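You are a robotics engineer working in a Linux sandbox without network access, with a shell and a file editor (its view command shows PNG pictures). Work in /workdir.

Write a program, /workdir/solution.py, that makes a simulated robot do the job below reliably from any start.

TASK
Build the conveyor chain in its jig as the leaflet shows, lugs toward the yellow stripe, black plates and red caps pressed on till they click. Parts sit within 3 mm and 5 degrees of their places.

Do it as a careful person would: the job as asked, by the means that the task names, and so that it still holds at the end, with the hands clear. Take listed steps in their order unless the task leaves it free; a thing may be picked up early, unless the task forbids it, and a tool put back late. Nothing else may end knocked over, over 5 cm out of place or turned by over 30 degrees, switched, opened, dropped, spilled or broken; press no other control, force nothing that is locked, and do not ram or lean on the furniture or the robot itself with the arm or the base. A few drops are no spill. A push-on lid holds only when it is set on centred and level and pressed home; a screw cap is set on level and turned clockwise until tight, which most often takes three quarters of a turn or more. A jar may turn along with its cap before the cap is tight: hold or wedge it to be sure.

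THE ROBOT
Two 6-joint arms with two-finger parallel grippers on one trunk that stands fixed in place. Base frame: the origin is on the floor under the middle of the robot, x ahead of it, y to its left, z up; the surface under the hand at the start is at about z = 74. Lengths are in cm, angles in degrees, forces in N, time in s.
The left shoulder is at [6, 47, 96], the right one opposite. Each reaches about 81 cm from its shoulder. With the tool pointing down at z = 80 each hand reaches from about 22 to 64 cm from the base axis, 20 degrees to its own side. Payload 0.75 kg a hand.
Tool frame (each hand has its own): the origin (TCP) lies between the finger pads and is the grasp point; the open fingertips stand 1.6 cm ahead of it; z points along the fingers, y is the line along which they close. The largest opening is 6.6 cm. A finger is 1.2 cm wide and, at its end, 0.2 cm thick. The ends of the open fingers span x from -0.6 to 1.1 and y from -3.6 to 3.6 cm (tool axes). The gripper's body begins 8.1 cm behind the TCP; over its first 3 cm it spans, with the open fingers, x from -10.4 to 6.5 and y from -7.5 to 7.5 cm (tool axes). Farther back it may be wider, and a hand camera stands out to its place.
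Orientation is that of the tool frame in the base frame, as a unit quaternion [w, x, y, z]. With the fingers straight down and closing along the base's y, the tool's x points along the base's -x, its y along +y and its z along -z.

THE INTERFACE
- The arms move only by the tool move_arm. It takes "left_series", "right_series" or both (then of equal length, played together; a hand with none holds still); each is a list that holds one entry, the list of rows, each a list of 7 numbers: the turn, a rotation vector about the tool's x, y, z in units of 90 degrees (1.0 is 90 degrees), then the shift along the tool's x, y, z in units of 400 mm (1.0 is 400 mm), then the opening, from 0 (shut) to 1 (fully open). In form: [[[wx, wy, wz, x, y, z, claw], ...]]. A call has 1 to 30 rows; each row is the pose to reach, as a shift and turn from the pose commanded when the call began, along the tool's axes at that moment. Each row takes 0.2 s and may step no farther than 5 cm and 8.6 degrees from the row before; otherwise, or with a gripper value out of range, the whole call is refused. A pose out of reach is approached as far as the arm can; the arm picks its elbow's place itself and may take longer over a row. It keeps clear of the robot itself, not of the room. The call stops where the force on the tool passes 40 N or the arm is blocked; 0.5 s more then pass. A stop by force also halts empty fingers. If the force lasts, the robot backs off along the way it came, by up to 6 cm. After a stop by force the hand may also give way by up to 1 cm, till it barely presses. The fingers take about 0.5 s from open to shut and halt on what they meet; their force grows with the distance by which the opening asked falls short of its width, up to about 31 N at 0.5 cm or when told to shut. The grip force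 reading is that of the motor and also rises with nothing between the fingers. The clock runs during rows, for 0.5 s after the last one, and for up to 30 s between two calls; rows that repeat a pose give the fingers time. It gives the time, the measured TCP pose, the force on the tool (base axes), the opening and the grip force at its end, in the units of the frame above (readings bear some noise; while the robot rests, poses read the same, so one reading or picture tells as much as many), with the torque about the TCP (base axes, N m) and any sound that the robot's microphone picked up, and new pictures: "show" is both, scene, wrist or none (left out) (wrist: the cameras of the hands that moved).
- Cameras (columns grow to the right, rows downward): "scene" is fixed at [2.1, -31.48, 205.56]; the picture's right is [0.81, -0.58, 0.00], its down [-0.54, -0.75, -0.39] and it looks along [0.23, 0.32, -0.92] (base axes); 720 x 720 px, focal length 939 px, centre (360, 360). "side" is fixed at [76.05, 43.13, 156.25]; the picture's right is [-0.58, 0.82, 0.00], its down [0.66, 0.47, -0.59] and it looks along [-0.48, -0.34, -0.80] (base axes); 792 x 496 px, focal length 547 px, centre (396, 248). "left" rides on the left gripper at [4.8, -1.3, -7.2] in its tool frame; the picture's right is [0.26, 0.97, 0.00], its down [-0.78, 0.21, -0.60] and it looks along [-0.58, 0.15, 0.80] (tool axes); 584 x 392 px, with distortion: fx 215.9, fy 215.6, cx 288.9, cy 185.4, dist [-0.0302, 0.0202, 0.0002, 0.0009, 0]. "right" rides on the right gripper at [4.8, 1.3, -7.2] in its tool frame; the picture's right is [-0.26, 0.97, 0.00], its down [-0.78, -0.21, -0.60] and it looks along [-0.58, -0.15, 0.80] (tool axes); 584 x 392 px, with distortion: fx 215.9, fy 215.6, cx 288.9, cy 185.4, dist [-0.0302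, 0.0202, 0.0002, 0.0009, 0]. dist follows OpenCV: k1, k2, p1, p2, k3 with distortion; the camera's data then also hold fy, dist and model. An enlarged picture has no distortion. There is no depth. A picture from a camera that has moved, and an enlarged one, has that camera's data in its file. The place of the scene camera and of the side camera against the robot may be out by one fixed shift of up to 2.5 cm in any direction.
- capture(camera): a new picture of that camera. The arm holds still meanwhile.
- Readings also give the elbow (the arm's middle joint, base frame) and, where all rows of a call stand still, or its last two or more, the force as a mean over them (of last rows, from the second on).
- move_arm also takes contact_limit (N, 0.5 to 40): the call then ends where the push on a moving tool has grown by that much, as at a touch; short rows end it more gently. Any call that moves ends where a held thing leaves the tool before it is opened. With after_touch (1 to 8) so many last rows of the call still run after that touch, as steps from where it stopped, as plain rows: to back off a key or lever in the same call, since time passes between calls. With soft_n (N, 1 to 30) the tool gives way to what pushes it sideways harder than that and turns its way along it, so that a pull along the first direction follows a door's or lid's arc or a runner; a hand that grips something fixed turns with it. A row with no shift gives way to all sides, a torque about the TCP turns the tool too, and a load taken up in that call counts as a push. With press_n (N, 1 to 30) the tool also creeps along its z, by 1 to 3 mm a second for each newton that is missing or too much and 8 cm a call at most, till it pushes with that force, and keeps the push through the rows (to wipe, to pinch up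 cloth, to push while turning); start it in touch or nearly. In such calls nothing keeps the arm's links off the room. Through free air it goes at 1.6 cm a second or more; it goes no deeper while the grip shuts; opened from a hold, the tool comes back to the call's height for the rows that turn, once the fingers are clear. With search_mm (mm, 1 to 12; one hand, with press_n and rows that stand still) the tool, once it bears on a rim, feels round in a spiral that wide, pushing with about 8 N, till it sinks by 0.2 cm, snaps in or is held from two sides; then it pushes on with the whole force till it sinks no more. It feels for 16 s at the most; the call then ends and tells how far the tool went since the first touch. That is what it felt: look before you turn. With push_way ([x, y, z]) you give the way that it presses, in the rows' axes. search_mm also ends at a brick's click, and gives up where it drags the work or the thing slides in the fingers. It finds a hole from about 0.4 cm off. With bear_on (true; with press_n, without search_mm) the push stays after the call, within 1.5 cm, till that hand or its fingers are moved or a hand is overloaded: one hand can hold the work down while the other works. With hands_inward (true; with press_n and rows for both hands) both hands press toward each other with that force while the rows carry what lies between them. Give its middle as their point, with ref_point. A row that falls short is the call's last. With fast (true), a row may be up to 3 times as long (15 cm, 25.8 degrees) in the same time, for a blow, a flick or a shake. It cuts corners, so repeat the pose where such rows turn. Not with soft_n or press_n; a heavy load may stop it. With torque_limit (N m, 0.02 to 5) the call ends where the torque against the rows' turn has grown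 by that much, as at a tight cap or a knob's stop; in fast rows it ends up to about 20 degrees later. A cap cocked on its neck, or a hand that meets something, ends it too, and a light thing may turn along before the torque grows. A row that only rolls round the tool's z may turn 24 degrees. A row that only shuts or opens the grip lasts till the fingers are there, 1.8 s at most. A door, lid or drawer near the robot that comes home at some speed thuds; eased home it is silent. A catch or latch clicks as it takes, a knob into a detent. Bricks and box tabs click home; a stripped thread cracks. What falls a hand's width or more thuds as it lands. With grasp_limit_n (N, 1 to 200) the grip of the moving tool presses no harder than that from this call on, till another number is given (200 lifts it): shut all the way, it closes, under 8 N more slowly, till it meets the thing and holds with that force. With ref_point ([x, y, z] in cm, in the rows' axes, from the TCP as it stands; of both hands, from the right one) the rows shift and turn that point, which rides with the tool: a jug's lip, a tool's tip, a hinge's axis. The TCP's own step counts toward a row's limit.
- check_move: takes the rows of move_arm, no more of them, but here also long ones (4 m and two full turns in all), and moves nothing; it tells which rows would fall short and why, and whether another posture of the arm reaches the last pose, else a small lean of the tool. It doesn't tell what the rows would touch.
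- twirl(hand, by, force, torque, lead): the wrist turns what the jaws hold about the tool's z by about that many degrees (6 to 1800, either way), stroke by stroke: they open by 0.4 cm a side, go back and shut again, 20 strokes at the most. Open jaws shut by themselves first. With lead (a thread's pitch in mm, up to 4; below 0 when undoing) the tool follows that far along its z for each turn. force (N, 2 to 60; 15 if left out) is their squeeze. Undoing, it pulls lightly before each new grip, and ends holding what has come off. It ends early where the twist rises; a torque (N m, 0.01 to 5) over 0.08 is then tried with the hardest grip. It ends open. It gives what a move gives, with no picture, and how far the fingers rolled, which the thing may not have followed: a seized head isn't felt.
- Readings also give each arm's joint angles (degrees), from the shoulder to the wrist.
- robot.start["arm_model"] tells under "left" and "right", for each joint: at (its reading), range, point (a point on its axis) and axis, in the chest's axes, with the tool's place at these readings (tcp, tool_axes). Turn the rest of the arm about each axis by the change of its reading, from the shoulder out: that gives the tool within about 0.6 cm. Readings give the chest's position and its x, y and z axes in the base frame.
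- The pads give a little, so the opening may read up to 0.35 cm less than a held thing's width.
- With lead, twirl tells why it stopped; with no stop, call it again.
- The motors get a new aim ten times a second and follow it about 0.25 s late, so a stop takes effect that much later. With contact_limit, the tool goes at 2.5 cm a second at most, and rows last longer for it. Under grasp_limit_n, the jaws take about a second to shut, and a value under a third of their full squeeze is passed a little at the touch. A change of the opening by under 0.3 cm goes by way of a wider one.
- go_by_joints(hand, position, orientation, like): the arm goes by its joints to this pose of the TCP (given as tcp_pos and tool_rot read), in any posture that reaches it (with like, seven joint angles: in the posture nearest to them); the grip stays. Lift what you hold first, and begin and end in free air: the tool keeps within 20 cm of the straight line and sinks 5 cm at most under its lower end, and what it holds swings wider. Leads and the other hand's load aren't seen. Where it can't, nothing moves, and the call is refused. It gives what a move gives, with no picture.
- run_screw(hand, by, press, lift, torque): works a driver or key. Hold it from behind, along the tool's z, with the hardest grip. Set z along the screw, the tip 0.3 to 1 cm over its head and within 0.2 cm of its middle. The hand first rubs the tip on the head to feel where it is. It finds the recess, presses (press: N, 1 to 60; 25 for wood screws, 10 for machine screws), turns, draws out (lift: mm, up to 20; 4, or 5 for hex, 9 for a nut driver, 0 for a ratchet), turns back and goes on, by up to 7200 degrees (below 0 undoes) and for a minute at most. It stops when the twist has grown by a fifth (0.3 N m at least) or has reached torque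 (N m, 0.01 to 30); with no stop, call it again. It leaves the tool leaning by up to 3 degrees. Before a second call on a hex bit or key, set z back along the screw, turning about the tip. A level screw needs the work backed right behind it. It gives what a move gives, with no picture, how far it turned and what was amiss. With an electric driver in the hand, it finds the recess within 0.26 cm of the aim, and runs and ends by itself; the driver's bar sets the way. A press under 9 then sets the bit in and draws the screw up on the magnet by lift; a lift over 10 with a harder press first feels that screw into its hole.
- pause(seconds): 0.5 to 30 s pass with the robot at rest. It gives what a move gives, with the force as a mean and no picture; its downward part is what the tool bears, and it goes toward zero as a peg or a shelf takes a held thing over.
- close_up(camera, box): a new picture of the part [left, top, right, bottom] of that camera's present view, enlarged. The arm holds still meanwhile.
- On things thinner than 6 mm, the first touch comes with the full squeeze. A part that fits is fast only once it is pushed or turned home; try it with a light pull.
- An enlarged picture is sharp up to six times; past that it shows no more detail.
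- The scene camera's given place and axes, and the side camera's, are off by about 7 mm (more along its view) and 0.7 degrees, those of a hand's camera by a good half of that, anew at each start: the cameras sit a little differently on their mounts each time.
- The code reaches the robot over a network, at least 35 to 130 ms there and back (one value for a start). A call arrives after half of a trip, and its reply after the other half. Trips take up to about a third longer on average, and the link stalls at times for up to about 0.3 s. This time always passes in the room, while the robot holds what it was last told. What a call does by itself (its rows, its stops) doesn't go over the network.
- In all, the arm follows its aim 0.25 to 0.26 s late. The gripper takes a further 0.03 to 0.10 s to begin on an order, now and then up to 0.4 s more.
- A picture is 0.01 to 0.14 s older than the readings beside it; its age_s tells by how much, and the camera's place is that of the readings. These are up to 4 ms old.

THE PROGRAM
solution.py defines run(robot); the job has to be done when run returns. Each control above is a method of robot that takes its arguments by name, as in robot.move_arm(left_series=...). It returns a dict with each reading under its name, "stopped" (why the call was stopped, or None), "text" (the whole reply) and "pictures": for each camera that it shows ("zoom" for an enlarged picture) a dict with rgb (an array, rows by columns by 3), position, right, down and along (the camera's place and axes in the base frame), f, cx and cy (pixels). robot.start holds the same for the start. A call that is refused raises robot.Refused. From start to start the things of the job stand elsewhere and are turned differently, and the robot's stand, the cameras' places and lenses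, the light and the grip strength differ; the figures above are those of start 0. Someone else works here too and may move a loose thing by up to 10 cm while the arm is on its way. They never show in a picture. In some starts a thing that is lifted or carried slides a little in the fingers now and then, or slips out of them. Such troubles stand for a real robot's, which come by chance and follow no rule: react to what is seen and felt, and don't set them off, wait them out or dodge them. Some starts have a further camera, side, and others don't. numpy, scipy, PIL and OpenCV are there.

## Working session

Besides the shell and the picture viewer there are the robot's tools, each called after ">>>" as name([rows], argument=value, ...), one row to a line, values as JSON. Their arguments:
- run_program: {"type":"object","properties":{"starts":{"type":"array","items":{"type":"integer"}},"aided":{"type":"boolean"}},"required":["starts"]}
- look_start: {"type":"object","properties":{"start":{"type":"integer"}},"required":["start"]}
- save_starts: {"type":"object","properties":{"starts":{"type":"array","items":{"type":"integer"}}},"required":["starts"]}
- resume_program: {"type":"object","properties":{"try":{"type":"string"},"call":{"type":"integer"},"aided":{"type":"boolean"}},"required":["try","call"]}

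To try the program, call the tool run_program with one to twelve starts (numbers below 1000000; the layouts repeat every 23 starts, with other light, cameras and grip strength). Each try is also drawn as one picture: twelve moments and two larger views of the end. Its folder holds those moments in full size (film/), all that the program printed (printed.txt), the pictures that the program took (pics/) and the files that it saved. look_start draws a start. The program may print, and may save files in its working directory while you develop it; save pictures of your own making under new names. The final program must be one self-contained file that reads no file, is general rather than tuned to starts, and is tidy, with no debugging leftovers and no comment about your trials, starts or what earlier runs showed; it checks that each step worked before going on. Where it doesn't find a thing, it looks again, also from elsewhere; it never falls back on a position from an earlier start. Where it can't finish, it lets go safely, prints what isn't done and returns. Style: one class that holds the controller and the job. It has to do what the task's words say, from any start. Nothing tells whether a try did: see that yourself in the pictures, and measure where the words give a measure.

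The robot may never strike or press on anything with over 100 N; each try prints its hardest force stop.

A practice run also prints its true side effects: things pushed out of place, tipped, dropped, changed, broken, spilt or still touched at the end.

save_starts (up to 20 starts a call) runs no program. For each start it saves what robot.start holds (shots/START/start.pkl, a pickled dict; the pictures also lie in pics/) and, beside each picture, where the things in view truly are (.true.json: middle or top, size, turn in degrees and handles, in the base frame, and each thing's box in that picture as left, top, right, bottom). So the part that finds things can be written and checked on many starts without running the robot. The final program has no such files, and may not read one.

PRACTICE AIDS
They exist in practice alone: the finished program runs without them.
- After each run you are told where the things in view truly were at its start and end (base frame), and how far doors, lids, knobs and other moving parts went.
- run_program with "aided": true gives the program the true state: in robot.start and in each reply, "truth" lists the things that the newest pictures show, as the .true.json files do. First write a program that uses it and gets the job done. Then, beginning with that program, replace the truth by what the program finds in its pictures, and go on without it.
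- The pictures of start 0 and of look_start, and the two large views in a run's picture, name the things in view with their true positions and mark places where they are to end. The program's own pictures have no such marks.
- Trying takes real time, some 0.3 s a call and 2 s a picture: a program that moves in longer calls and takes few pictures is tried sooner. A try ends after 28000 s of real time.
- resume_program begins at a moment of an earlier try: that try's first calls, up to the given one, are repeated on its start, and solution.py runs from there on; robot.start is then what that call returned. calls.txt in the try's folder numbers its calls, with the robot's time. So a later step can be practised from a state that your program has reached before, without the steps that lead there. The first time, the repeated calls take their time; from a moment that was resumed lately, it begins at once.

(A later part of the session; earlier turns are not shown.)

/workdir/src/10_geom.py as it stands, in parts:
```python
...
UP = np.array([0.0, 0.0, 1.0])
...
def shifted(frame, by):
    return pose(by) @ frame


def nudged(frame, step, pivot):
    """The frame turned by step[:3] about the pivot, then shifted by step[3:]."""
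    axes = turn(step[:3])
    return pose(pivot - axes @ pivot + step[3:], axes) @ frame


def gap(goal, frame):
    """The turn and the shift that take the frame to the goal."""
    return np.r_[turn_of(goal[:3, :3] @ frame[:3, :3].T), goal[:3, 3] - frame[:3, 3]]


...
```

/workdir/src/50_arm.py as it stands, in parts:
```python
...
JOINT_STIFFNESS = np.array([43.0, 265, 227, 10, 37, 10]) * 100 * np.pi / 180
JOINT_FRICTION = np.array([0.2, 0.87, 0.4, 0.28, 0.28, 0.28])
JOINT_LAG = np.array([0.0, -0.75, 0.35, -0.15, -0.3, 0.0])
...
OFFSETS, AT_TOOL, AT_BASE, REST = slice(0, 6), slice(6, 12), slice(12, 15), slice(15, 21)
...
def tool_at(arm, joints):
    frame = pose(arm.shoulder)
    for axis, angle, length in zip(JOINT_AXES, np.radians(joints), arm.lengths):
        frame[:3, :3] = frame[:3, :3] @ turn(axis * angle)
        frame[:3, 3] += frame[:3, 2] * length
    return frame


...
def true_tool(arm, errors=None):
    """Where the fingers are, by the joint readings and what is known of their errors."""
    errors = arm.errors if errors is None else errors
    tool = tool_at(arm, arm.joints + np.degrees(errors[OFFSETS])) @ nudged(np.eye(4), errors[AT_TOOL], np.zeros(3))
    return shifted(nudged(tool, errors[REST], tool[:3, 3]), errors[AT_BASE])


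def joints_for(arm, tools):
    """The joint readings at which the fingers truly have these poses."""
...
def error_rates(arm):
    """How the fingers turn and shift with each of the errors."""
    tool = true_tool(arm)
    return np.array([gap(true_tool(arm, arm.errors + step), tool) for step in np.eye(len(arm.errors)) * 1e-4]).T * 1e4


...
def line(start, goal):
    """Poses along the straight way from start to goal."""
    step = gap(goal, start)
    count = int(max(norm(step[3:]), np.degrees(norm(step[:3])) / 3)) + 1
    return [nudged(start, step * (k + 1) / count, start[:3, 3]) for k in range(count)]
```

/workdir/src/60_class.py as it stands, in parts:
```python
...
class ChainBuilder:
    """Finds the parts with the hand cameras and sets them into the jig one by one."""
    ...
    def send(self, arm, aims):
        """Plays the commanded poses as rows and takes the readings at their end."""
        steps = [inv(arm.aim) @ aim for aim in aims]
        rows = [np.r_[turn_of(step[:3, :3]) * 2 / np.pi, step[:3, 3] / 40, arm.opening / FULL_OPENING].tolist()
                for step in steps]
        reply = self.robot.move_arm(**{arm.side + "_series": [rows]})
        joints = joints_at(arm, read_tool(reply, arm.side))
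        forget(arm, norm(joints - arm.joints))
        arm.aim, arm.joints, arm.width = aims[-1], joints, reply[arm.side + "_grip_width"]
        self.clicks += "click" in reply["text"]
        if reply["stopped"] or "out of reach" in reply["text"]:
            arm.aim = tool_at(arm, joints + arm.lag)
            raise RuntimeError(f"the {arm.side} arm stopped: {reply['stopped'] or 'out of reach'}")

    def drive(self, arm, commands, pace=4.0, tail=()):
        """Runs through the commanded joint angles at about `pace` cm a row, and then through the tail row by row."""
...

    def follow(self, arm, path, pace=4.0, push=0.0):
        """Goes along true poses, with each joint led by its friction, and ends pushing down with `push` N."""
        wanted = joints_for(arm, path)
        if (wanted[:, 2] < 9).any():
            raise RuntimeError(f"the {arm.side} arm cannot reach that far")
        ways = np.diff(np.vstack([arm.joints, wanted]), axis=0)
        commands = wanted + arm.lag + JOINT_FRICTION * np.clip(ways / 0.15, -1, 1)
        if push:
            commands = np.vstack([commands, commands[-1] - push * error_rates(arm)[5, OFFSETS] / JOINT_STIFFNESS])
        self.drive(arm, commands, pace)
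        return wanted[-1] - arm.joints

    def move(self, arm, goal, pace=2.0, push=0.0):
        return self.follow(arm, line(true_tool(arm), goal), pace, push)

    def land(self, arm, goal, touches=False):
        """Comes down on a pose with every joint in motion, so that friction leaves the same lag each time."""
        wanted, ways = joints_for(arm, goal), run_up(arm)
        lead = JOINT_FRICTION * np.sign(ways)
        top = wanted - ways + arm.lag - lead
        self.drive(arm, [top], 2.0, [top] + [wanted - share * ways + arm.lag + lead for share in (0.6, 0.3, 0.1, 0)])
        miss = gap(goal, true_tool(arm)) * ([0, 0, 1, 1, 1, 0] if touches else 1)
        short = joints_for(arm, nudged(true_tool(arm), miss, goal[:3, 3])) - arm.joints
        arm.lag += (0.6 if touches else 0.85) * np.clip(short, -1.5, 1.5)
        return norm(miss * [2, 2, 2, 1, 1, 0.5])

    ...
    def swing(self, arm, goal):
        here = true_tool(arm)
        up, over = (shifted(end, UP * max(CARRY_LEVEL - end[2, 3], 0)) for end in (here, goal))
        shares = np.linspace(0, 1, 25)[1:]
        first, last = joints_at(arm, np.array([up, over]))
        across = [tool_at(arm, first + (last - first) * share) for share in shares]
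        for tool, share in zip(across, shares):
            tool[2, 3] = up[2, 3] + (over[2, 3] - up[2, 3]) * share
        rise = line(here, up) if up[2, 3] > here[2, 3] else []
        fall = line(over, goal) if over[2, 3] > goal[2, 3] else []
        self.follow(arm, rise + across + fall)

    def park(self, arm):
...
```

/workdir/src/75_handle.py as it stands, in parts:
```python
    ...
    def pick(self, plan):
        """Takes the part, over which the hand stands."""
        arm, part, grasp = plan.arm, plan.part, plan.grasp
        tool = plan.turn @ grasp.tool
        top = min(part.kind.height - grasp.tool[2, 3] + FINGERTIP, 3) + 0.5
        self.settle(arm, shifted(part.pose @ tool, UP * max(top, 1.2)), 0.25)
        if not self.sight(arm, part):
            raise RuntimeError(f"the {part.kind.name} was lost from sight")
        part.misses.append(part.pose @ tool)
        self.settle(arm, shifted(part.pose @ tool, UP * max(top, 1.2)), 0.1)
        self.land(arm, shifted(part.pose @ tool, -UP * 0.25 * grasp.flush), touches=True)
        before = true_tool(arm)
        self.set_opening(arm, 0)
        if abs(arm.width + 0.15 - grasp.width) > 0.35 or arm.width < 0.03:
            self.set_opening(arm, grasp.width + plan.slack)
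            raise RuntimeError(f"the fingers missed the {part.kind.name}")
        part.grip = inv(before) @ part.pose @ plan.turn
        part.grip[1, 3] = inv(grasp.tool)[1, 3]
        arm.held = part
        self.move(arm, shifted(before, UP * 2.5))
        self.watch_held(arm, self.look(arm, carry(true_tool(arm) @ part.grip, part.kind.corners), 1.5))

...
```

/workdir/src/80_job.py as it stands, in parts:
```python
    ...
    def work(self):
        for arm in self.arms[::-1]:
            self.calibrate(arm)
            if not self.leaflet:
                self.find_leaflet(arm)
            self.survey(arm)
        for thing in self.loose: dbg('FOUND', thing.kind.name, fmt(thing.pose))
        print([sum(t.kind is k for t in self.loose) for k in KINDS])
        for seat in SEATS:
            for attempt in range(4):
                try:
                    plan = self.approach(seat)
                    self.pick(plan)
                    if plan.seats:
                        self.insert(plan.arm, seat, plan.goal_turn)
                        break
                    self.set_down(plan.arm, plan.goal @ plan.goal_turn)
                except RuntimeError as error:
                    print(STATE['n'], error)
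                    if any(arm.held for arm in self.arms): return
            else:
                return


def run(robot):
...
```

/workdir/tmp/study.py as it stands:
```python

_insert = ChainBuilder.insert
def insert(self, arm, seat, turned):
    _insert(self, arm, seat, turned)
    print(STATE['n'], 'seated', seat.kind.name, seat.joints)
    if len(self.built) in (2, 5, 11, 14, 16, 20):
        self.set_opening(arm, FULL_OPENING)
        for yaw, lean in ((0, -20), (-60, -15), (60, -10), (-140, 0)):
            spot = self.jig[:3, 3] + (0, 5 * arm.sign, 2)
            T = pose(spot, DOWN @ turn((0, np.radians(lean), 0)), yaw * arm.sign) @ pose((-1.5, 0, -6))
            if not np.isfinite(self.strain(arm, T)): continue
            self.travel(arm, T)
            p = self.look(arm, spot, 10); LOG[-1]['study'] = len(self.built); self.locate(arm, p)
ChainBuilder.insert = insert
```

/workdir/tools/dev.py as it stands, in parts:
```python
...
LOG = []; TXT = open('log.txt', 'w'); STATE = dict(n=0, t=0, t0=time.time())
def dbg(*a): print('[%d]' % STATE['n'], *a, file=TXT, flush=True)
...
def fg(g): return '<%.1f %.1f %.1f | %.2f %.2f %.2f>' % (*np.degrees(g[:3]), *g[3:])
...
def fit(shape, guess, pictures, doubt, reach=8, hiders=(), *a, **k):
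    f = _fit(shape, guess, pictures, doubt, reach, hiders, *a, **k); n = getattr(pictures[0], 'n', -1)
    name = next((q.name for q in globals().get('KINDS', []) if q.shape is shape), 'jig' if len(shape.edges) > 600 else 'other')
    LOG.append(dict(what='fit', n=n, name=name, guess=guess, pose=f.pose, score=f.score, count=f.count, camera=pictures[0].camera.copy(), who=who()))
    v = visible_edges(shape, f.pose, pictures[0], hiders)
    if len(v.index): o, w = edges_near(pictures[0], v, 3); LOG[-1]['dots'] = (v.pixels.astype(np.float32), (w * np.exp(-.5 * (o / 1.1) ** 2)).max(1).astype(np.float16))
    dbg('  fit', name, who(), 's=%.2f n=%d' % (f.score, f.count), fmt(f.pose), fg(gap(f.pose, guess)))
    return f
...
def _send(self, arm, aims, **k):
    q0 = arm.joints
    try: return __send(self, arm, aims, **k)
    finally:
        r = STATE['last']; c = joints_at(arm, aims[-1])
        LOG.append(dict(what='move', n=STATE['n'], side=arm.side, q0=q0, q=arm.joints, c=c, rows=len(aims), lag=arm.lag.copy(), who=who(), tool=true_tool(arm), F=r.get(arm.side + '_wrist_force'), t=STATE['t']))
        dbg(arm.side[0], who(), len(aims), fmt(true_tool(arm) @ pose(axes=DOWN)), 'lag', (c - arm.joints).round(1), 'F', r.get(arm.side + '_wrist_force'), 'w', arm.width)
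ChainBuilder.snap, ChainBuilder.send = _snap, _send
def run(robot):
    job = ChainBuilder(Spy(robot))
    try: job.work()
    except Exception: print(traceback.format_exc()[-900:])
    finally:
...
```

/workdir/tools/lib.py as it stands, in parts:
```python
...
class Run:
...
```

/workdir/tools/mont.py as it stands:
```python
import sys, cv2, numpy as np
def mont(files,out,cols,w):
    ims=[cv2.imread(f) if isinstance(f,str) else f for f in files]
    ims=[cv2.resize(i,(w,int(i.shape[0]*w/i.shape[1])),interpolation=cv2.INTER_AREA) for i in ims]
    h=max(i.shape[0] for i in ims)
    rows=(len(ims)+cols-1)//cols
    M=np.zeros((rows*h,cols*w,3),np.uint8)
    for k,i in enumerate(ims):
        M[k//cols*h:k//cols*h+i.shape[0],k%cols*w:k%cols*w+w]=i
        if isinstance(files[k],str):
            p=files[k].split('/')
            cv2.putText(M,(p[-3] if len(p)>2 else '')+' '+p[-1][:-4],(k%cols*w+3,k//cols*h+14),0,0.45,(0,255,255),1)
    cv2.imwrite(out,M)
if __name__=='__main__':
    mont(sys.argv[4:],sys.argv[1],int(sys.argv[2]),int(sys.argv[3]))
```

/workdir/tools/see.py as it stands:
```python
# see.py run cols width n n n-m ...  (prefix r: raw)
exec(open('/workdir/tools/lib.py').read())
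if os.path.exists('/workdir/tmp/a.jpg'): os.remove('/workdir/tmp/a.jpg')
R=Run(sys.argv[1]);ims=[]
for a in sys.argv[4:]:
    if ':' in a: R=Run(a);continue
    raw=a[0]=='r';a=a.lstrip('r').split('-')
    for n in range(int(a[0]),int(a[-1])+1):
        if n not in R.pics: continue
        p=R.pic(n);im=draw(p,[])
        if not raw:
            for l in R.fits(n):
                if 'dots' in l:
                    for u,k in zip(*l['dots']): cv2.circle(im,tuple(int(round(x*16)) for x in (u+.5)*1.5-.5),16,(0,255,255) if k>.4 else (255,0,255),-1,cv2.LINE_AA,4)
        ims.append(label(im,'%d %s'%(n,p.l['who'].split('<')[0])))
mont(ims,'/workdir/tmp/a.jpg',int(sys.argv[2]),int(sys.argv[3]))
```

```bash
cd /workdir && cat > lg <<'EOF'
#!/bin/sh
# lg RUN from to [grep -v pattern]
f=$(ls -d /workdir/runs/$(echo $1 | sed 's/:/_start/')* | head -1)/log.txt
case $1 in *:*) f=/workdir/runs/$(echo $1 | sed 's/:/_start/')/log.txt;; esac
awk -v a=$2 -v b=$3 '{n=substr($1,2)+0} n>=a&&n<=b' $f | grep -v -E "${4:-zzzz}" | sed 's/  */ /g' | cut -c1-${W:-170}
EOF
chmod +x lg; ./lg 012 100 150 "FOUND|identify"
```

```text
[106] l swing<travel<scan 3 (30.41 36.29 106.25 y0.5 t10.5) lag [-0.1 -0.3 0.1 0.2 0.7 0.1] F [5.1, -1.6, 1.9] w 6.58
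[112] PLAN pin link [1, 2] left cost 0.6 (26.13 12.46 74.00 y54.9 t0.0) tool (26.20 12.41 77.05 y-35.1 t8.0) w 5.86 1.4 True (43.08 7.75 75.60 y-90.9 t0.0)
[113] l swing<travel<approach 10 (26.22 12.52 83.16 y-35.3 t7.5) lag [ 0. 0.6 0.2 -0.5 -0.1 0.3] F [1.5, -0.7, 2.6] w 6.58
[114] fit pin link sight<approach<work s=0.73 n=216 (26.13 12.35 74.11 y54.8 t0.4) <0.1 0.4 -0.1 | 0.00 -0.12 0.11>
[115] l land<settle<pick 6 (26.29 12.34 80.32 y-35.0 t7.6) lag [ 0.1 0.4 0.5 -0.6 -0.3 0.5] F [1.2, -1.7, 3.3] w 6.58
[116] fit pin link sight<pick<work s=0.80 n=217 (26.16 12.31 74.11 y54.8 t0.4) <0.1 0.4 -0.0 | 0.03 -0.04 0.01>
[117] l land<settle<pick 7 (26.29 12.34 80.16 y-35.5 t8.1) lag [ 0.1 0.3 0.5 -0.7 -0.4 0.2] F [0.2, -1.0, 1.2] w 6.58
[118] l land<settle<pick 7 (26.25 12.19 80.22 y-35.0 t7.8) lag [ 0.2 0.3 0.6 -0.8 -0.3 0.6] F [0.4, -1.6, 2.2] w 6.58
[119] l land<pick<work 6 (26.28 12.23 77.18 y-35.3 t8.0) lag [ 0. 0.3 0.6 -0.6 -0.3 0.2] F [-0.1, -1.4, 2.4] w 6.58
[120] l set_opening<pick<work 1 (26.27 12.28 77.15 y-35.1 t8.0) lag [-0. 0.3 0.5 -0.5 -0.2 0.4] F [0.0, -2.2, 7.4] w 5.74
[121] l move<pick<work 3 (26.26 12.27 79.77 y-35.2 t8.0) lag [-0.1 -1.3 -0.2 -0.4 0.1 0.3] F [0.1, 0.2, -4.8] w 5.74
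[122] fit pin link watch_held<pick<work s=0.83 n=196 (26.10 12.37 76.73 y-125.1 t0.7) <0.1 0.6 0.1 | 0.02 -0.01 0.04>
[123] l swing<travel<insert 23 (42.77 7.61 81.02 y179.3 t7.0) lag [ 0.1 0.2 0.8 0.1 -0.6 0.1] F [0.1, -0.6, 1.1] w 5.74
[124] fit jig locate<look_at_jig<insert s=0.70 n=574 (43.00 2.64 75.98 y-90.8 t0.4) <0.1 0.4 0.1 | -0.00 -0.03 -0.02>
[125] fit pin link watch_held<watch_seat<insert s=0.85 n=194 (42.78 7.74 77.90 y89.2 t0.3) <0.0 -0.2 -0.1 | 0.01 0.01 0.01>
[125] fit jig locate<watch_seat<insert s=0.62 n=275 (43.00 2.68 76.00 y-90.9 t0.2) <-0.1 -0.2 -0.0 | -0.00 0.01 -0.00>
[125] fit other watch_seat<insert<insert s=0.00 n=0 (43.00 2.67 76.00 y-90.9 t0.0) <0.0 0.0 0.0 | 0.00 0.00 0.00>
[125] fit other watch_seat<insert<insert s=0.00 n=0 (43.00 2.67 76.00 y-90.9 t0.0) <0.0 0.0 0.0 | 0.00 0.00 0.00>
[126] l land<settle<line_up 6 (42.89 7.71 79.21 y179.1 t6.7) lag [ 0. 0.1 0.8 -0.1 -0.6 -0.1] F [0.1, 0.0, 1.4] w 5.74
[127] l land<settle<line_up 7 (42.91 7.84 79.28 y179.1 t7.3) lag [ 0.1 0.2 0.6 -0.4 -0.5 0.1] F [0.5, -0.9, 1.1] w 5.74
[128] l land<settle<line_up 7 (42.96 7.71 79.21 y179.2 t7.3) lag [ 0.1 0. 0.6 -0.4 -0.4 0.2] F [1.8, -1.0, 1.3] w 5.74
[129] fit pin link watch_held<watch_seat<line_up s=0.86 n=194 (42.97 7.82 76.14 y89.2 t0.1) <0.1 -0.0 0.0 | 0.00 0.00 0.00>
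[129] fit jig locate<watch_seat<line_up s=0.71 n=193 (42.96 2.65 75.92 y-90.9 t0.2) <-0.0 0.2 -0.1 | -0.04 -0.02 -0.08>
[129] fit other watch_seat<line_up<insert s=0.00 n=0 (43.00 2.67 76.00 y-90.9 t0.0) <0.0 0.0 0.0 | 0.00 0.00 0.00>
[129] fit other watch_seat<line_up<insert s=0.00 n=0 (43.00 2.67 76.00 y-90.9 t0.0) <0.0 0.0 0.0 | 0.00 0.00 0.00>
[130] l land<insert<insert 7 (43.07 7.71 78.80 y178.9 t7.6) lag [ 0. 0.4 0.4 -0.5 -0.1 -0. ] F [2.7, -1.9, 2.9] w 5.74
[131] fit pin link watch_held<watch_seat<insert s=0.88 n=195 (43.11 7.80 75.75 y88.9 t0.5) <-0.1 -0.0 0.1 | -0.01 -0.01 -0.01>
[131] fit jig locate<watch_seat<insert s=0.72 n=155 (42.99 2.62 76.01 y-90.9 t0.2) <-0.0 0.2 -0.0 | -0.01 -0.05 0.01>
[131] fit other watch_seat<insert<insert s=0.00 n=0 (43.00 2.67 76.00 y-90.9 t0.0) <0.0 0.0 0.0 | 0.00 0.00 0.00>
[131] fit other watch_seat<insert<insert s=0.00 n=0 (43.00 2.67 76.00 y-90.9 t0.0) <0.0 0.0 0.0 | 0.00 0.00 0.00>
[131] ENTRY pin link [1, 2] 0 0 h=-0.24 <0.6 -0.2 -0.3 | -0.10 0.04 0.15> clicks 0
[132] l move<insert<insert 2 (43.08 7.73 78.74 y179.2 t8.2) lag [-0.1 0.4 0.9 -0.7 -0.2 0.2] F [3.0, -2.6, 11.0] w 5.74
[133] fit pin link watch_held<watch_seat<insert s=0.88 n=195 (43.15 7.82 75.72 y89.1 t0.7) <0.4 0.3 -0.0 | -0.01 0.01 0.02>
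[133] fit jig locate<watch_seat<insert s=0.73 n=148 (43.01 2.65 75.99 y-90.9 t0.1) <-0.0 0.1 0.0 | 0.01 -0.02 -0.01>
[133] fit other watch_seat<insert<insert s=0.00 n=0 (43.00 2.67 76.00 y-90.9 t0.0) <0.0 0.0 0.0 | 0.00 0.00 0.00>
[133] fit other watch_seat<insert<insert s=0.00 n=0 (43.00 2.67 76.00 y-90.9 t0.0) <0.0 0.0 0.0 | 0.00 0.00 0.00>
[133] PUSH 4 h=-0.27 clicks 0
[134] l move<insert<insert 1 (43.07 7.75 78.77 y179.2 t8.3) lag [-0.1 -1.1 0.8 -0.1 -0.4 -0.2] F [2.3, -2.8, 0.4] w 5.74
[135] l set_opening<let_go<insert 1 (43.04 7.76 78.77 y179.2 t8.3) lag [-0.2 -1. 0.6 -0. -0.2 -0.2] F [3.3, -4.6, -2.5] w 6.61
[136] l move<insert<insert 3 (43.10 7.82 82.48 y179.4 t8.3) lag [-0.2 -1.7 0.3 -0.5 -0.6 0.2] F [0.4, -0.4, -2.8] w 6.61
[137] fit jig locate<watch_seat<insert s=0.80 n=444 (43.03 2.76 76.07 y-90.9 t0.2) <0.0 -0.2 0.0 | 0.03 0.09 0.07>
[137] fit other watch_seat<insert<insert s=0.87 n=50 (42.98 2.67 76.00 y-90.9 t0.0) <0.0 -0.0 0.0 | -0.02 0.01 0.00>
[137] fit other watch_seat<insert<insert s=0.83 n=50 (42.99 2.65 76.00 y-90.9 t0.0) <0.0 -0.0 0.0 | -0.01 -0.02 0.00>
[137] fit pin link insert<insert<work s=0.90 n=215 (43.09 7.75 75.63 y-90.9 t0.3) <0.0 -0.3 -0.1 | 0.03 0.01 0.03>
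[137] SEATED pin link [1, 2] 0.90 (-5.08 0.02 -0.37 y0.0 t0.3) [-0.01 -0.02 0.02 -0.01]
[137] PLAN pin link [3, 4] left cost 2.3 (54.35 10.50 74.00 y-33.9 t0.0) tool (54.40 10.58 77.05 y56.1 t8.0) w 5.86 1.4 True (42.92 -2.41 75.60 y-90.9 t0.0)
[138] l swing<travel<approach 23 (51.20 8.45 86.68 y-21.9 t4.0) lag [ 0.1 -0.1 0.3 -0. -0.3 -0.3] F [-8.5, 7.2, 0.2] w 6.61
[139] l swing<travel<approach 12 (54.11 10.43 82.84 y56.3 t8.3) lag [ 0.1 -0.4 1.1 0. -0.9 0.3] F [-9.2, 5.7, -0.2] w 6.61
[140] fit pin link sight<approach<work s=0.81 n=216 (54.50 10.50 73.98 y-33.9 t0.3) <-0.2 0.2 -0.1 | 0.15 -0.00 -0.02>
[141] l land<settle<pick 6 (54.30 10.43 79.86 y56.4 t8.1) lag [ 0.3 -0.4 1.1 -0.3 -0.9 0.5] F [-8.0, 5.8, 1.6] w 6.61
[142] l land<settle<pick 7 (54.71 10.48 80.25 y55.8 t8.2) lag [ 0.2 -0.3 1.1 -0.2 -0.5 0. ] F [1.4, -1.1, 1.6] w 6.61
[143] fit pin link sight<pick<work s=0.79 n=216 (54.48 10.50 73.98 y-33.9 t0.3) <-0.2 0.2 0.0 | -0.01 -0.00 0.00>
[144] l land<settle<pick 7 (54.51 10.53 80.09 y56.2 t7.9) lag [ 0.3 -0.7 2. -0.3 -1.3 0.4] F [-0.4, 0.1, 2.0] w 6.61
[145] l land<pick<work 6 (55.10 10.27 79.77 y56.2 t8.7) lag [ 0. 1.8 2.2 0.2 -2.1 0.4] F [-3.5, 2.6, 24.5] w 6.61
[146] l set_opening<pick<work 1 (55.28 10.03 79.68 y56.1 t9.1) lag [ 0.1 1.9 1.8 0.4 -0.8 0.4] F [1.1, -1.1, 23.5] w 0.0
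[147] REPLY None {'left hand out of reach, approached as far as the arm can': 'row 1 (row 1: the arm is stretched; short by 0.0 cm and 4.0 degrees)'}
[147] l set_opening<pick<work 1 (55.30 10.04 79.75 y56.0 t9.2) lag [ 0. 2. 1.7 0.5 -0.7 0.2] F [2.0, -1.1, 0.2] w 6.58
[147] PLAN pin link [3, 4] left cost 2.6 (54.48 10.50 73.98 y-33.9 t0.0) tool (54.54 10.57 77.04 y-123.9 t8.0) w 5.86 1.4 True (42.92 -2.41 75.60 y-90.9 t0.0)
[148] l swing<travel<approach 23 (52.99 11.99 82.61 y-96.8 t8.4) lag [-0.4 -1.9 -7.3 0.4 6.3 -0.9] F [9.5, -6.9, -1.4] w 6.58
[149] l swing<travel<approach 5 (53.49 11.57 79.29 y-123.9 t8.1) lag [-0.2 -0.1 -7.4 0.2 6.1 -0.9] F [-3.0, 1.8, 1.7] w 6.58
[150] fit pin link sight<approach<work s=0.10 n=182 (54.58 10.30 74.10 y-32.8 t1.5) <0.4 -1.4 1.1 | 0.10 -0.20 0.11>
[150] fit pin link sight<approach<work s=0.15 n=183 (55.45 9.77 74.14 y-31.0 t5.1) <2.1 -2.0 1.0 | 0.14 -0.19 -0.12>
[150] fit pin link sight<approach<work s=0.16 n=182 (55.54 9.76 74.22 y-30.6 t6.0) <0.4 -1.0 0.5 | 0.09 -0.01 0.08>
[150] PLAN pin link [3, 4] left cost 2.6 (54.48 10.50 73.98 y-33.9 t0.0) tool (54.54 10.57 77.04 y-123.9 t8.0) w 5.86 1.4 True (42.92 -2.41 75.60 y-90.9 t0.0)
```

```bash
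cd /workdir && cat > tools/mv.py <<'EOF'
exec(open('/workdir/tools/lib.py').read())
R=Run(sys.argv[1])
for l in R.log:
    if l['what']=='move' and int(sys.argv[2])<=l['n']<=int(sys.argv[3]): print(l['n'],l['q'].round(1),(l['c']-l['q']).round(1),l['lag'].round(1),l.get('J'))
EOF
python3 tools/mv.py 012 138 149; sed -n 143,149p runs/012_start0/calls.txt | cut -c1-300; python3 tools/see.py 012 3 520 r131 r143 r150
```

```text
138 [-38.4  61.7  35.6  -3.5  79.6 -15. ] [ 0.1 -0.1  0.3 -0.  -0.3 -0.3] [-0.2 -0.9  0.4 -0.1 -0.2 -0.3] None
139 [-33.3  69.2  28.9  -8.2  81.6 -87.4] [ 0.1 -0.4  1.1  0.  -0.9  0.3] [-0.2 -0.9  0.4 -0.1 -0.2 -0.3] None
141 [-33.2  71.6  29.9  -8.1  78.1 -87. ] [ 0.3 -0.4  1.1 -0.3 -0.9  0.5] [-0.2 -0.9  0.4 -0.1 -0.2 -0.3] None
142 [-32.9  71.1  30.2  -8.2  77.3 -86.2] [ 0.2 -0.3  1.1 -0.2 -0.5  0. ] [ 0.  -1.2  0.6 -0.  -0.5  0.1] None
144 [-33.1  71.6  29.5  -7.9  78.4 -86.8] [ 0.3 -0.7  2.  -0.3 -1.3  0.4] [-0.  -1.1  0.7  0.1 -0.2 -0.2] None
145 [-32.8  71.3  30.8  -8.7  75.1 -86.2] [ 0.   1.8  2.2  0.2 -2.1  0.4] [ 0.1 -1.5  1.5 -0.  -0.9  0. ] None
146 [-32.8  71.2  31.2  -8.9  73.8 -86.1] [ 0.1  1.9  1.8  0.4 -0.8  0.4] [ 0.  -2.4  2.4 -0.1 -1.8  0.4] None
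147 [-32.8  71.1  31.3  -8.9  73.8 -86. ] [ 0.   2.   1.7  0.5 -0.7  0.2] [ 0.  -2.4  2.4 -0.1 -1.8  0.4] None
148 [-33.1  63.2  41.   -8.8  74.9  67. ] [-0.4 -1.9 -7.3  0.4  6.3 -0.9] [ 0.  -2.4  2.4 -0.1 -1.8  0.4] None
149 [-33.3  67.5  39.2  -8.7  72.8  94.1] [-0.2 -0.1 -7.4  0.2  6.1 -0.9] [ 0.  -2.4  2.4 -0.1 -1.8  0.4] None
143 127.9 s close_up
144 130.0 s move_arm
145 131.8 s move_arm
146 133.0 s move_arm
147 135.5 s move_arm
148 141.1 s move_arm
149 142.7 s move_arm
```

View /workdir/tmp/a.jpg

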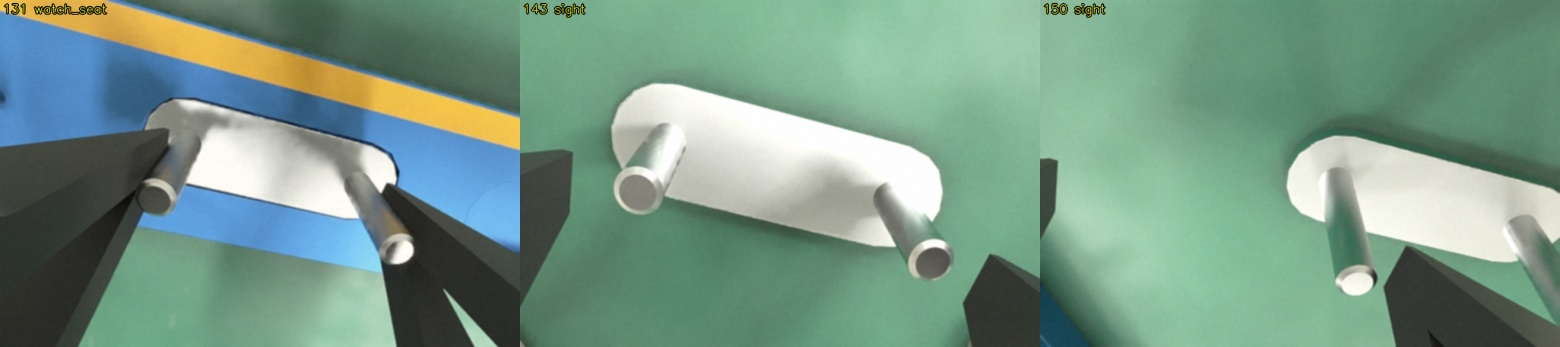

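```bash
cd /workdir && cat > tools/ed.py <<'EOF'
def sub(f,a,b):
    import glob
    f=glob.glob('/workdir/src/'+f+'*')[0] if f[0].isdigit() else f
    s=open(f).read(); assert s.count(a)==1,(f,a,s.count(a)); open(f,'w').write(s.replace(a,b))
def cut(f,a,b,new):
    import glob
    f=glob.glob('/workdir/src/'+f+'*')[0] if f[0].isdigit() else f
    s=open(f).read(); i=s.index(a); j=s.index(b,i) if b else len(s); open(f,'w').write(s[:i]+new+s[j:])
EOF
python3 - <<'EOF'
exec(open('/workdir/tools/ed.py').read())
cut('60','    def follow(','    def move(','''    def led(self, arm, wanted):
        """The commands that take the joints along a path: each joint is led by its friction."""
        if (wanted[:, 2] < 9).any():
            raise RuntimeError(f"the {arm.side} arm cannot reach that far")
        ways = np.diff(np.vstack([arm.joints, wanted]), axis=0)
        return wanted + arm.lag + JOINT_FRICTION * np.clip(ways / 0.1, -1, 1)

    def follow(self, arm, path, pace=4.0, push=0.0):
        """Goes along true poses and ends pushing down with `push` N."""
        commands = self.led(arm, joints_for(arm, path))
        if push:
            commands = np.vstack([commands, commands[-1] - push * error_rates(arm)[5, OFFSETS] / JOINT_STIFFNESS])
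        self.drive(arm, commands, pace)

''')
sub('60','        return self.follow(arm, line(','        self.follow(arm, line(')
cut('60','        lead = JOINT_FRICTION * np.sign(ways)','        miss = gap(goal, true_tool(arm)) * (','''        onto = self.led(arm, np.linspace(arm.joints, wanted - ways, 4)[1:])
        last = wanted + arm.lag + JOINT_FRICTION * np.sign(ways)
        self.drive(arm, onto, 2.0, [onto[-1]] + [last - share * ways for share in (0.6, 0.3, 0.1, 0)])
''')
sub('60','''        short = joints_for(arm, nudged(true_tool(arm), miss, goal[:3, 3])) - arm.joints
        arm.lag += (0.6 if touches else 0.85) * np.clip(short, -1.5, 1.5)
''','''        if not touches or true_tool(arm)[2, 3] - goal[2, 3] < 0.7:
            short = joints_for(arm, nudged(true_tool(arm), miss, goal[:3, 3])) - arm.joints
            arm.lag += (0.6 if touches else 0.8) * short / max(1, np.abs(short).max() / 1.5)
''')
sub('60','''        if reply["stopped"] or "out of reach" in reply["text"]:
            arm.aim = tool_at(arm, joints + arm.lag)
''','''        if reply["stopped"] or "out of reach" in reply["text"]:
''')
sub('60','''        self.follow(arm, rise + across + fall)
''','''        arm.lag = JOINT_LAG.copy()
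        self.follow(arm, rise + across + fall)

    def free(self, arm):
        """Lifts a hand off whatever it met, and takes its commanded pose from the readings if the two have parted."""
        try:
            self.send(arm, [shifted(arm.aim, UP * rise) for rise in range(1, 7)])
        except RuntimeError:
            pass
        aim = tool_at(arm, arm.joints + JOINT_LAG - JOINT_FRICTION * [0, 1, 1, 0, -1, 0])
        if norm(gap(aim, arm.aim) * [20, 20, 20, 1, 1, 1]) > 1.2:
            arm.aim = aim
''')
sub('75','''        before = true_tool(arm)
''','''        before = true_tool(arm)
        if before[2, 3] > (part.pose @ tool)[2, 3] + 0.5:
            raise RuntimeError(f"the fingers did not get down around the {part.kind.name}")
''')
sub('80','''                    if any(arm.held for arm in self.arms): return
''','''                    if any(arm.held for arm in self.arms): return
                    for arm in self.arms:
                        if not arm.parked:
                            self.free(arm)
''')
sub('tools/dev.py',"t=STATE['t']))","t=STATE['t'], J=np.array(r[arm.side + '_joint angles'])[[0, 1, 3, 4, 5, 6]]))")
sub('tools/dev.py',"ChainBuilder.snap, ChainBuilder.send = _snap, _send","""ChainBuilder.snap, ChainBuilder.send = _snap, _send
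__land = ChainBuilder.land
def w(self, arm, goal, *a, **k):
    r = __land(self, arm, goal, *a, **k); dbg('  miss', fg(gap(goal, true_tool(arm))), 'elbow %.0f' % arm.joints[2]); LOG[-1]['miss'] = gap(goal, true_tool(arm)); return r
ChainBuilder.land = w""")
sub('tools/dev.py',"    dbg('  fit', name,","    if f.count: dbg('  fit', name,")
EOF
./mk tmp/study.py
```

```text
(no output)
```

>>> run_program(starts=[0], aided=true)

```text
start 0: the program ran to its end; ended at 298 s after 269 calls; force stops 0; side effects: chain bushes0 is still touched; picture: runs/013_start0/film.png
truly, at the start (base frame, cm): pin link middle [53.6, 12.6, 76.1], turned -33.0 degrees; lug plate middle [35.9, -24.3, 76.4], turned -100.0 degrees; pin link middle [25.2, 14.3, 76.1], turned 56.0 degrees; lug plate middle [43.3, -25.7, 76.4], turned -103.0 degrees; bush link middle [31.3, 41.1, 75.2], turned -93.0 degrees; bush link middle [30.5, 30.4, 75.2], turned -94.0 degrees; bush link middle [24.2, 37.9, 75.2], turned -80.0 degrees; white chain roller middle [34.1, -13.8, 74.8], turned -100.0 degrees; white chain roller middle [49.0, 19.1, 74.8], turned -102.0 degrees; white chain roller middle [30.9, -8.3, 74.8], turned 50.0 degrees; white chain roller middle [35.5, 17.4, 74.8], turned 45.0 degrees; white chain roller middle [52.6, -28.6, 74.8], turned -93.0 degrees; white chain roller middle [26.2, -2.1, 74.8], turned 130.0 degrees; red pin cap middle [30.3, 5.8, 74.6], turned -44.0 degrees; red pin cap middle [53.8, -23.7, 74.6], turned -129.0 degrees; red pin cap middle [24.8, -36.3, 74.6], turned -121.0 degrees
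truly, at the end (base frame, cm): pin link middle [42.2, -0.4, 77.7], turned 90.0 degrees; lug plate middle [35.9, -24.3, 76.4], turned -100.0 degrees; pin link middle [42.2, 9.7, 77.7], turned -90.0 degrees; lug plate middle [43.3, -25.7, 76.4], turned -103.0 degrees; bush link middle [42.6, 4.7, 81.3], turned 87.0 degrees; bush link middle [42.2, 14.8, 77.2], turned 90.0 degrees; bush link middle [24.2, 37.9, 75.2], turned -80.0 degrees; white chain roller middle [34.1, -13.8, 74.8], turned -100.0 degrees; white chain roller middle [49.0, 19.1, 74.8], turned -102.0 degrees; white chain roller middle [30.9, -8.3, 74.8], turned 50.0 degrees; white chain roller middle [35.5, 17.4, 74.8], turned 45.0 degrees; white chain roller middle [52.6, -28.6, 74.8], turned -93.0 degrees; white chain roller middle [26.2, -2.1, 74.8], turned 130.0 degrees; red pin cap middle [30.3, 5.8, 74.6], turned -44.0 degrees; red pin cap middle [53.8, -23.7, 74.6], turned -129.0 degrees; red pin cap middle [24.8, -36.3, 74.6], turned -121.0 degrees
[2, 3, 6, 3, 2, 4, 2]
159 seated pin link [1, 2]
212 seated pin link [3, 4]
249 seated bush link [0, 1]
 - share * ways for share in (0.6, 0.3, 0.1, 0)])
    ~~~~~~~~~~^^^^^^^^^^^^^^^^^^^^^^^^^^^^^^^^^^^^^^^^^^^^^^^^^^^^^^^^^^^^^^^^^^^^^^^^^^^^^^^^^^^^
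  File "solution.py", line 773, in drive
    self.send(arm, aims[first:first + 23])
    ~~~~~~~~~^^^^^^^^^^^^^^^^^^^^^^^^^^^^^
  File "solution.py", line 1300, in _send
    try: return __send(self, arm, aims, **k)
                ~~~~~~^^^^^^^^^^^^^^^^^^^^^^
  File "solution.py", line 754, in send
    reply = self.robot.move_arm(**{arm.side + "_series": [rows]})
  File "solution.py", line 1278, in call
    r = getattr(s.r, name)(**k); STATE['last'] = r; STATE['t'] = r.get('time_s', STATE['t'])
           ~~~~~~~~~~~~^^
Refused: row 7 steps farther than a row can; nothing moved

calls 269 sim 298 real 410 cpu 28
```

```bash
cd /workdir && ./lg 013 112 300 | grep -E "ENTRY|PUSH|SEATED|PLAN|REPLY" | cut -c1-130; ./lg 013 112 300 | grep miss | sed 's/ miss//;s/elbow /e/' | paste - - - | head -40; python3 tools/mv.py 013 262 269
```

```text
[129] ENTRY pin link [1, 2] 0 0 h=0.13 <-1.6 -0.6 -0.7 | -0.01 0.01 0.50> clicks 0
[131] ENTRY pin link [1, 2] 0 1 h=0.07 <-3.6 -0.2 -0.1 | 0.03 -0.11 0.46> clicks 0
[133] ENTRY pin link [1, 2] 0 2 h=0.09 <-2.2 0.3 -0.3 | -0.13 -0.10 0.48> clicks 0
[135] ENTRY pin link [1, 2] 0 3 h=0.13 <-0.3 0.4 -0.1 | -0.17 -0.15 0.51> clicks 0
[137] ENTRY pin link [1, 2] 0 4 h=0.09 <-4.2 0.6 -0.3 | -0.09 -0.18 0.46> clicks 0
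[139] ENTRY pin link [1, 2] 0 5 h=0.08 <-0.5 0.1 -0.4 | -0.08 -0.23 0.48> clicks 0
[141] ENTRY pin link [1, 2] 0 6 h=-0.12 <-0.1 0.3 -0.2 | -0.02 -0.01 0.27> clicks 0
[143] ENTRY pin link [1, 2] 0 7 h=0.11 <2.1 0.4 0.4 | -0.27 0.04 0.49> clicks 0
[145] ENTRY pin link [1, 2] 0 8 h=0.14 <1.7 0.1 0.1 | -0.25 -0.05 0.53> clicks 0
[147] ENTRY pin link [1, 2] 0 9 h=0.12 <0.6 0.2 0.2 | -0.18 -0.33 0.51> clicks 0
[149] ENTRY pin link [1, 2] 0 10 h=0.11 <-0.7 -0.1 -0.3 | -0.03 -0.27 0.50> clicks 0
[151] ENTRY pin link [1, 2] 0 11 h=0.05 <-2.1 -0.5 -0.2 | 0.06 -0.10 0.43> clicks 0
[153] ENTRY pin link [1, 2] 0 12 h=-0.15 <-1.0 -0.1 -0.3 | -0.00 -0.01 0.25> clicks 0
[155] PUSH 4 h=-0.27 clicks 0
[159] SEATED pin link [1, 2] 0.84 (-5.08 0.00 -0.34 y-0.1 t0.6) [-0. -0.01 0.03 -0.03]
[159] PLAN pin link [3, 4] left cost 2.3 (54.26 10.46 74.00 y-33.9 t0.0) tool (54.31 10.54 77.05 y56.1 t8.0) w 5.86 1.4 True (42.9
[182] ENTRY pin link [3, 4] 0 0 h=0.06 <-1.3 0.1 -0.2 | -0.04 -0.07 0.45> clicks 0
[184] ENTRY pin link [3, 4] 0 1 h=0.02 <-5.3 0.0 -0.4 | 0.03 -0.15 0.42> clicks 0
[186] ENTRY pin link [3, 4] 0 2 h=0.10 <-3.0 0.2 -0.9 | -0.04 -0.27 0.49> clicks 0
[188] ENTRY pin link [3, 4] 0 3 h=0.10 <0.3 0.3 -0.2 | -0.17 -0.10 0.49> clicks 0
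[190] ENTRY pin link [3, 4] 0 4 h=0.09 <-1.2 0.0 -0.4 | -0.10 -0.26 0.49> clicks 0
[192] ENTRY pin link [3, 4] 0 5 h=0.04 <-2.4 -0.2 -0.7 | -0.00 -0.17 0.43> clicks 0
[194] ENTRY pin link [3, 4] 0 6 h=0.05 <2.0 1.2 -0.0 | -0.08 0.06 0.40> clicks 0
[196] ENTRY pin link [3, 4] 0 7 h=0.06 <1.8 0.4 0.3 | -0.32 0.07 0.44> clicks 0
[198] ENTRY pin link [3, 4] 0 8 h=0.08 <1.6 0.6 0.1 | -0.43 -0.03 0.46> clicks 0
[200] ENTRY pin link [3, 4] 0 9 h=0.09 <-0.1 -0.1 0.3 | -0.10 -0.30 0.48> clicks 0
[202] ENTRY pin link [3, 4] 0 10 h=0.08 <-0.4 -0.4 -0.1 | -0.00 -0.21 0.46> clicks 0
[204] ENTRY pin link [3, 4] 0 11 h=-0.00 <-0.7 -0.1 -0.1 | 0.04 -0.04 0.39> clicks 0
[206] ENTRY pin link [3, 4] 0 12 h=-0.21 <1.1 0.4 -0.2 | 0.04 0.01 0.17> clicks 0
[208] PUSH 4 h=-0.26 clicks 0
[212] SEATED pin link [3, 4] 0.80 (5.08 0.01 -0.36 y0.2 t1.0) [-0.02 -0.07 0.02 -0.03]
[222] PLAN bush link [0, 1] left cost 0.8 (31.61 28.56 74.00 y84.7 t0.0) tool (31.59 28.36 75.65 y84.7 t8.0) w 2.39 1.4 True (43.1
[241] ENTRY bush link [0, 1] 3.7 0 h=3.06 <-0.1 -0.2 0.1 | -0.09 -0.11 3.05> clicks 0
[243] ENTRY bush link [0, 1] 2.0 0 h=1.38 <0.0 -0.1 -0.1 | -0.06 -0.05 1.38> clicks 0
[245] PUSH 4 h=0.11 clicks 0
[249] SEATED bush link [0, 1] 0.70 (-10.17 -0.02 0.04 y-0.4 t0.1) [-0. -0.01 0.01 -0.04]
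[249] PLAN bush link [2, 3] left cost 1.3 (32.41 39.20 74.00 y-93.5 t0.0) tool (32.38 38.78 75.68 y86.5 t16.0) w 2.39 1.4 True (42
[114] <0.1 0.4 0.0 | -0.11 0.01 -0.10> e95	[116] <-0.0 0.1 -0.2 | -0.06 -0.01 -0.09> e95	[117] <-0.1 0.1 -0.1 | -0.03 -0.08 0.10> e96
[124] <-0.1 -0.2 -0.1 | 0.01 -0.07 0.10> e69	[126] <0.0 0.2 -0.2 | -0.05 -0.00 0.04> e69	[128] <0.4 0.2 0.4 | -0.14 0.10 -0.49> e69
[130] <0.3 0.3 0.0 | -0.13 0.04 -0.55> e70	[132] <0.0 0.3 0.3 | 0.01 0.05 -0.51> e73	[134] <0.0 0.5 0.1 | 0.02 0.02 -0.56> e76
[136] <0.2 0.4 -0.1 | -0.14 0.00 -0.44> e77	[138] <-0.0 0.2 0.1 | 0.10 -0.02 -0.55> e80	[140] <0.4 0.1 0.3 | 0.06 0.07 -0.33> e81
[142] <0.1 0.3 -0.1 | 0.04 -0.03 -0.54> e82	[144] <0.1 0.0 0.3 | -0.01 0.05 -0.57> e81	[146] <-0.0 0.1 -0.2 | 0.09 -0.01 -0.57> e81
[148] <0.0 0.4 -0.1 | 0.01 -0.04 -0.54> e80	[150] <0.2 0.3 -0.4 | -0.09 -0.03 -0.47> e80	[152] <0.0 0.1 -0.2 | -0.00 -0.05 -0.31> e81
[163] <0.0 -0.2 0.1 | 0.02 0.17 0.27> e28	[165] <0.0 -0.2 -0.2 | 0.13 -0.04 0.24> e30	[166] <-0.1 0.3 0.0 | -0.25 0.01 -0.42> e28
[167] <0.0 -0.2 -0.0 | 0.11 -0.00 0.19> e30	[168] <0.1 0.2 0.1 | -0.01 0.06 -0.03> e29	[169] <0.0 -0.2 -0.0 | 0.04 -0.11 0.01> e31
[177] <-0.5 -0.1 -0.1 | -0.04 -0.08 0.23> e36	[178] <0.0 0.1 -0.2 | -0.15 -0.07 0.01> e37	[179] <0.1 0.2 0.1 | 0.03 0.04 0.12> e37
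[181] <0.1 0.1 0.2 | -0.04 0.09 -0.49> e37	[183] <0.5 0.3 0.0 | -0.14 0.10 -0.46> e39	[185] <0.1 0.6 0.4 | 0.13 0.08 -0.49> e46
[187] <-0.1 0.5 0.0 | -0.02 0.04 -0.59> e49	[189] <-0.2 0.4 0.0 | 0.05 -0.03 -0.57> e50	[191] <0.0 0.3 0.2 | 0.01 0.01 -0.52> e50
[193] <-0.4 0.2 0.4 | 0.06 0.06 -0.45> e51	[195] <-0.5 0.2 -0.0 | -0.04 -0.06 -0.52> e52	[197] <-0.4 0.5 -0.1 | -0.05 -0.16 -0.51> e52
[199] <0.0 0.1 -0.5 | 0.05 0.05 -0.54> e50	[201] <0.2 -0.0 -0.1 | -0.04 -0.00 -0.53> e50	[203] <0.2 0.1 -0.2 | -0.08 -0.07 -0.46> e50
[205] <0.1 -0.1 0.5 | 0.06 -0.00 -0.25> e51	[227] <0.4 0.3 0.1 | 0.02 0.08 -0.10> e119	[229] <0.1 0.1 -0.4 | 0.00 0.08 -0.10> e118
[230] <-0.3 0.1 0.3 | -0.14 0.00 -0.20> e118	[238] <-0.2 0.2 -0.0 | -0.04 -0.02 -0.10> e78	[240] <0.2 0.2 -0.1 | 0.02 -0.04 0.18> e79
[242] <0.2 0.0 -0.1 | -0.04 -0.03 0.18> e79	[254] <0.4 0.3 0.0 | -0.02 0.17 -0.10> e126	[256] <0.1 -0.2 -0.1 | 0.05 0.05 -0.04> e126
[257] <-0.0 0.4 0.3 | -0.09 0.04 -0.17> e126	[265] <-0.7 0.4 0.4 | 0.14 -0.05 0.08> e82	[266] <0.3 -0.2 -0.4 | -0.07 0.01 0.01> e82
[268] <-0.4 0.1 -0.5 | -0.35 -0.08 -0.05> e94		
262 [-45.6  51.8  62.3 -14.4  54.4  54. ] [ 0.   0.1  0.8 -0.6 -0.7  0.3] [ 0.  -0.8  0.4 -0.2 -0.3  0. ] [ 45.6  40.5  73.5  14.4  54.5 -54. ]
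265 [-38.4  48.4  81.6 -58.5  37.   98.4] [ 0.4  0.3  0.4 -1.1 -0.1  0.5] [ 0.  -0.8  0.4 -0.2 -0.3  0. ] [ 38.4  37.1  92.8  58.5  37.  -98.3]
266 [-38.   48.6  81.5 -60.2  37.2  99.1] [ 0.3  0.2  0.6 -0.8 -0.3  0.6] [ 0.2 -0.6  0.3 -1.1 -0.1  0.4] [ 38.   37.3  92.9  60.2  37.1 -99.2]
268 [ -30.7   60.8   93.5 -122.3   68.8  158.4] [ 0.2  0.4  0.6 -0.4  0.4  0.6] [ 0.1 -0.7  0.2 -0.6 -0.   0.3] [  30.7   49.6  104.7  122.2   68.8 -158.4]
269 [ -30.7   60.8   93.5 -122.3   68.8  158.4] [ 0.  -1.1  0.9 -0.3  1.   0.9] [-0.  -0.5  0.3 -0.6  0.6  0.4] [  30.7   49.6  104.7  122.2   68.8 -158.4]
```

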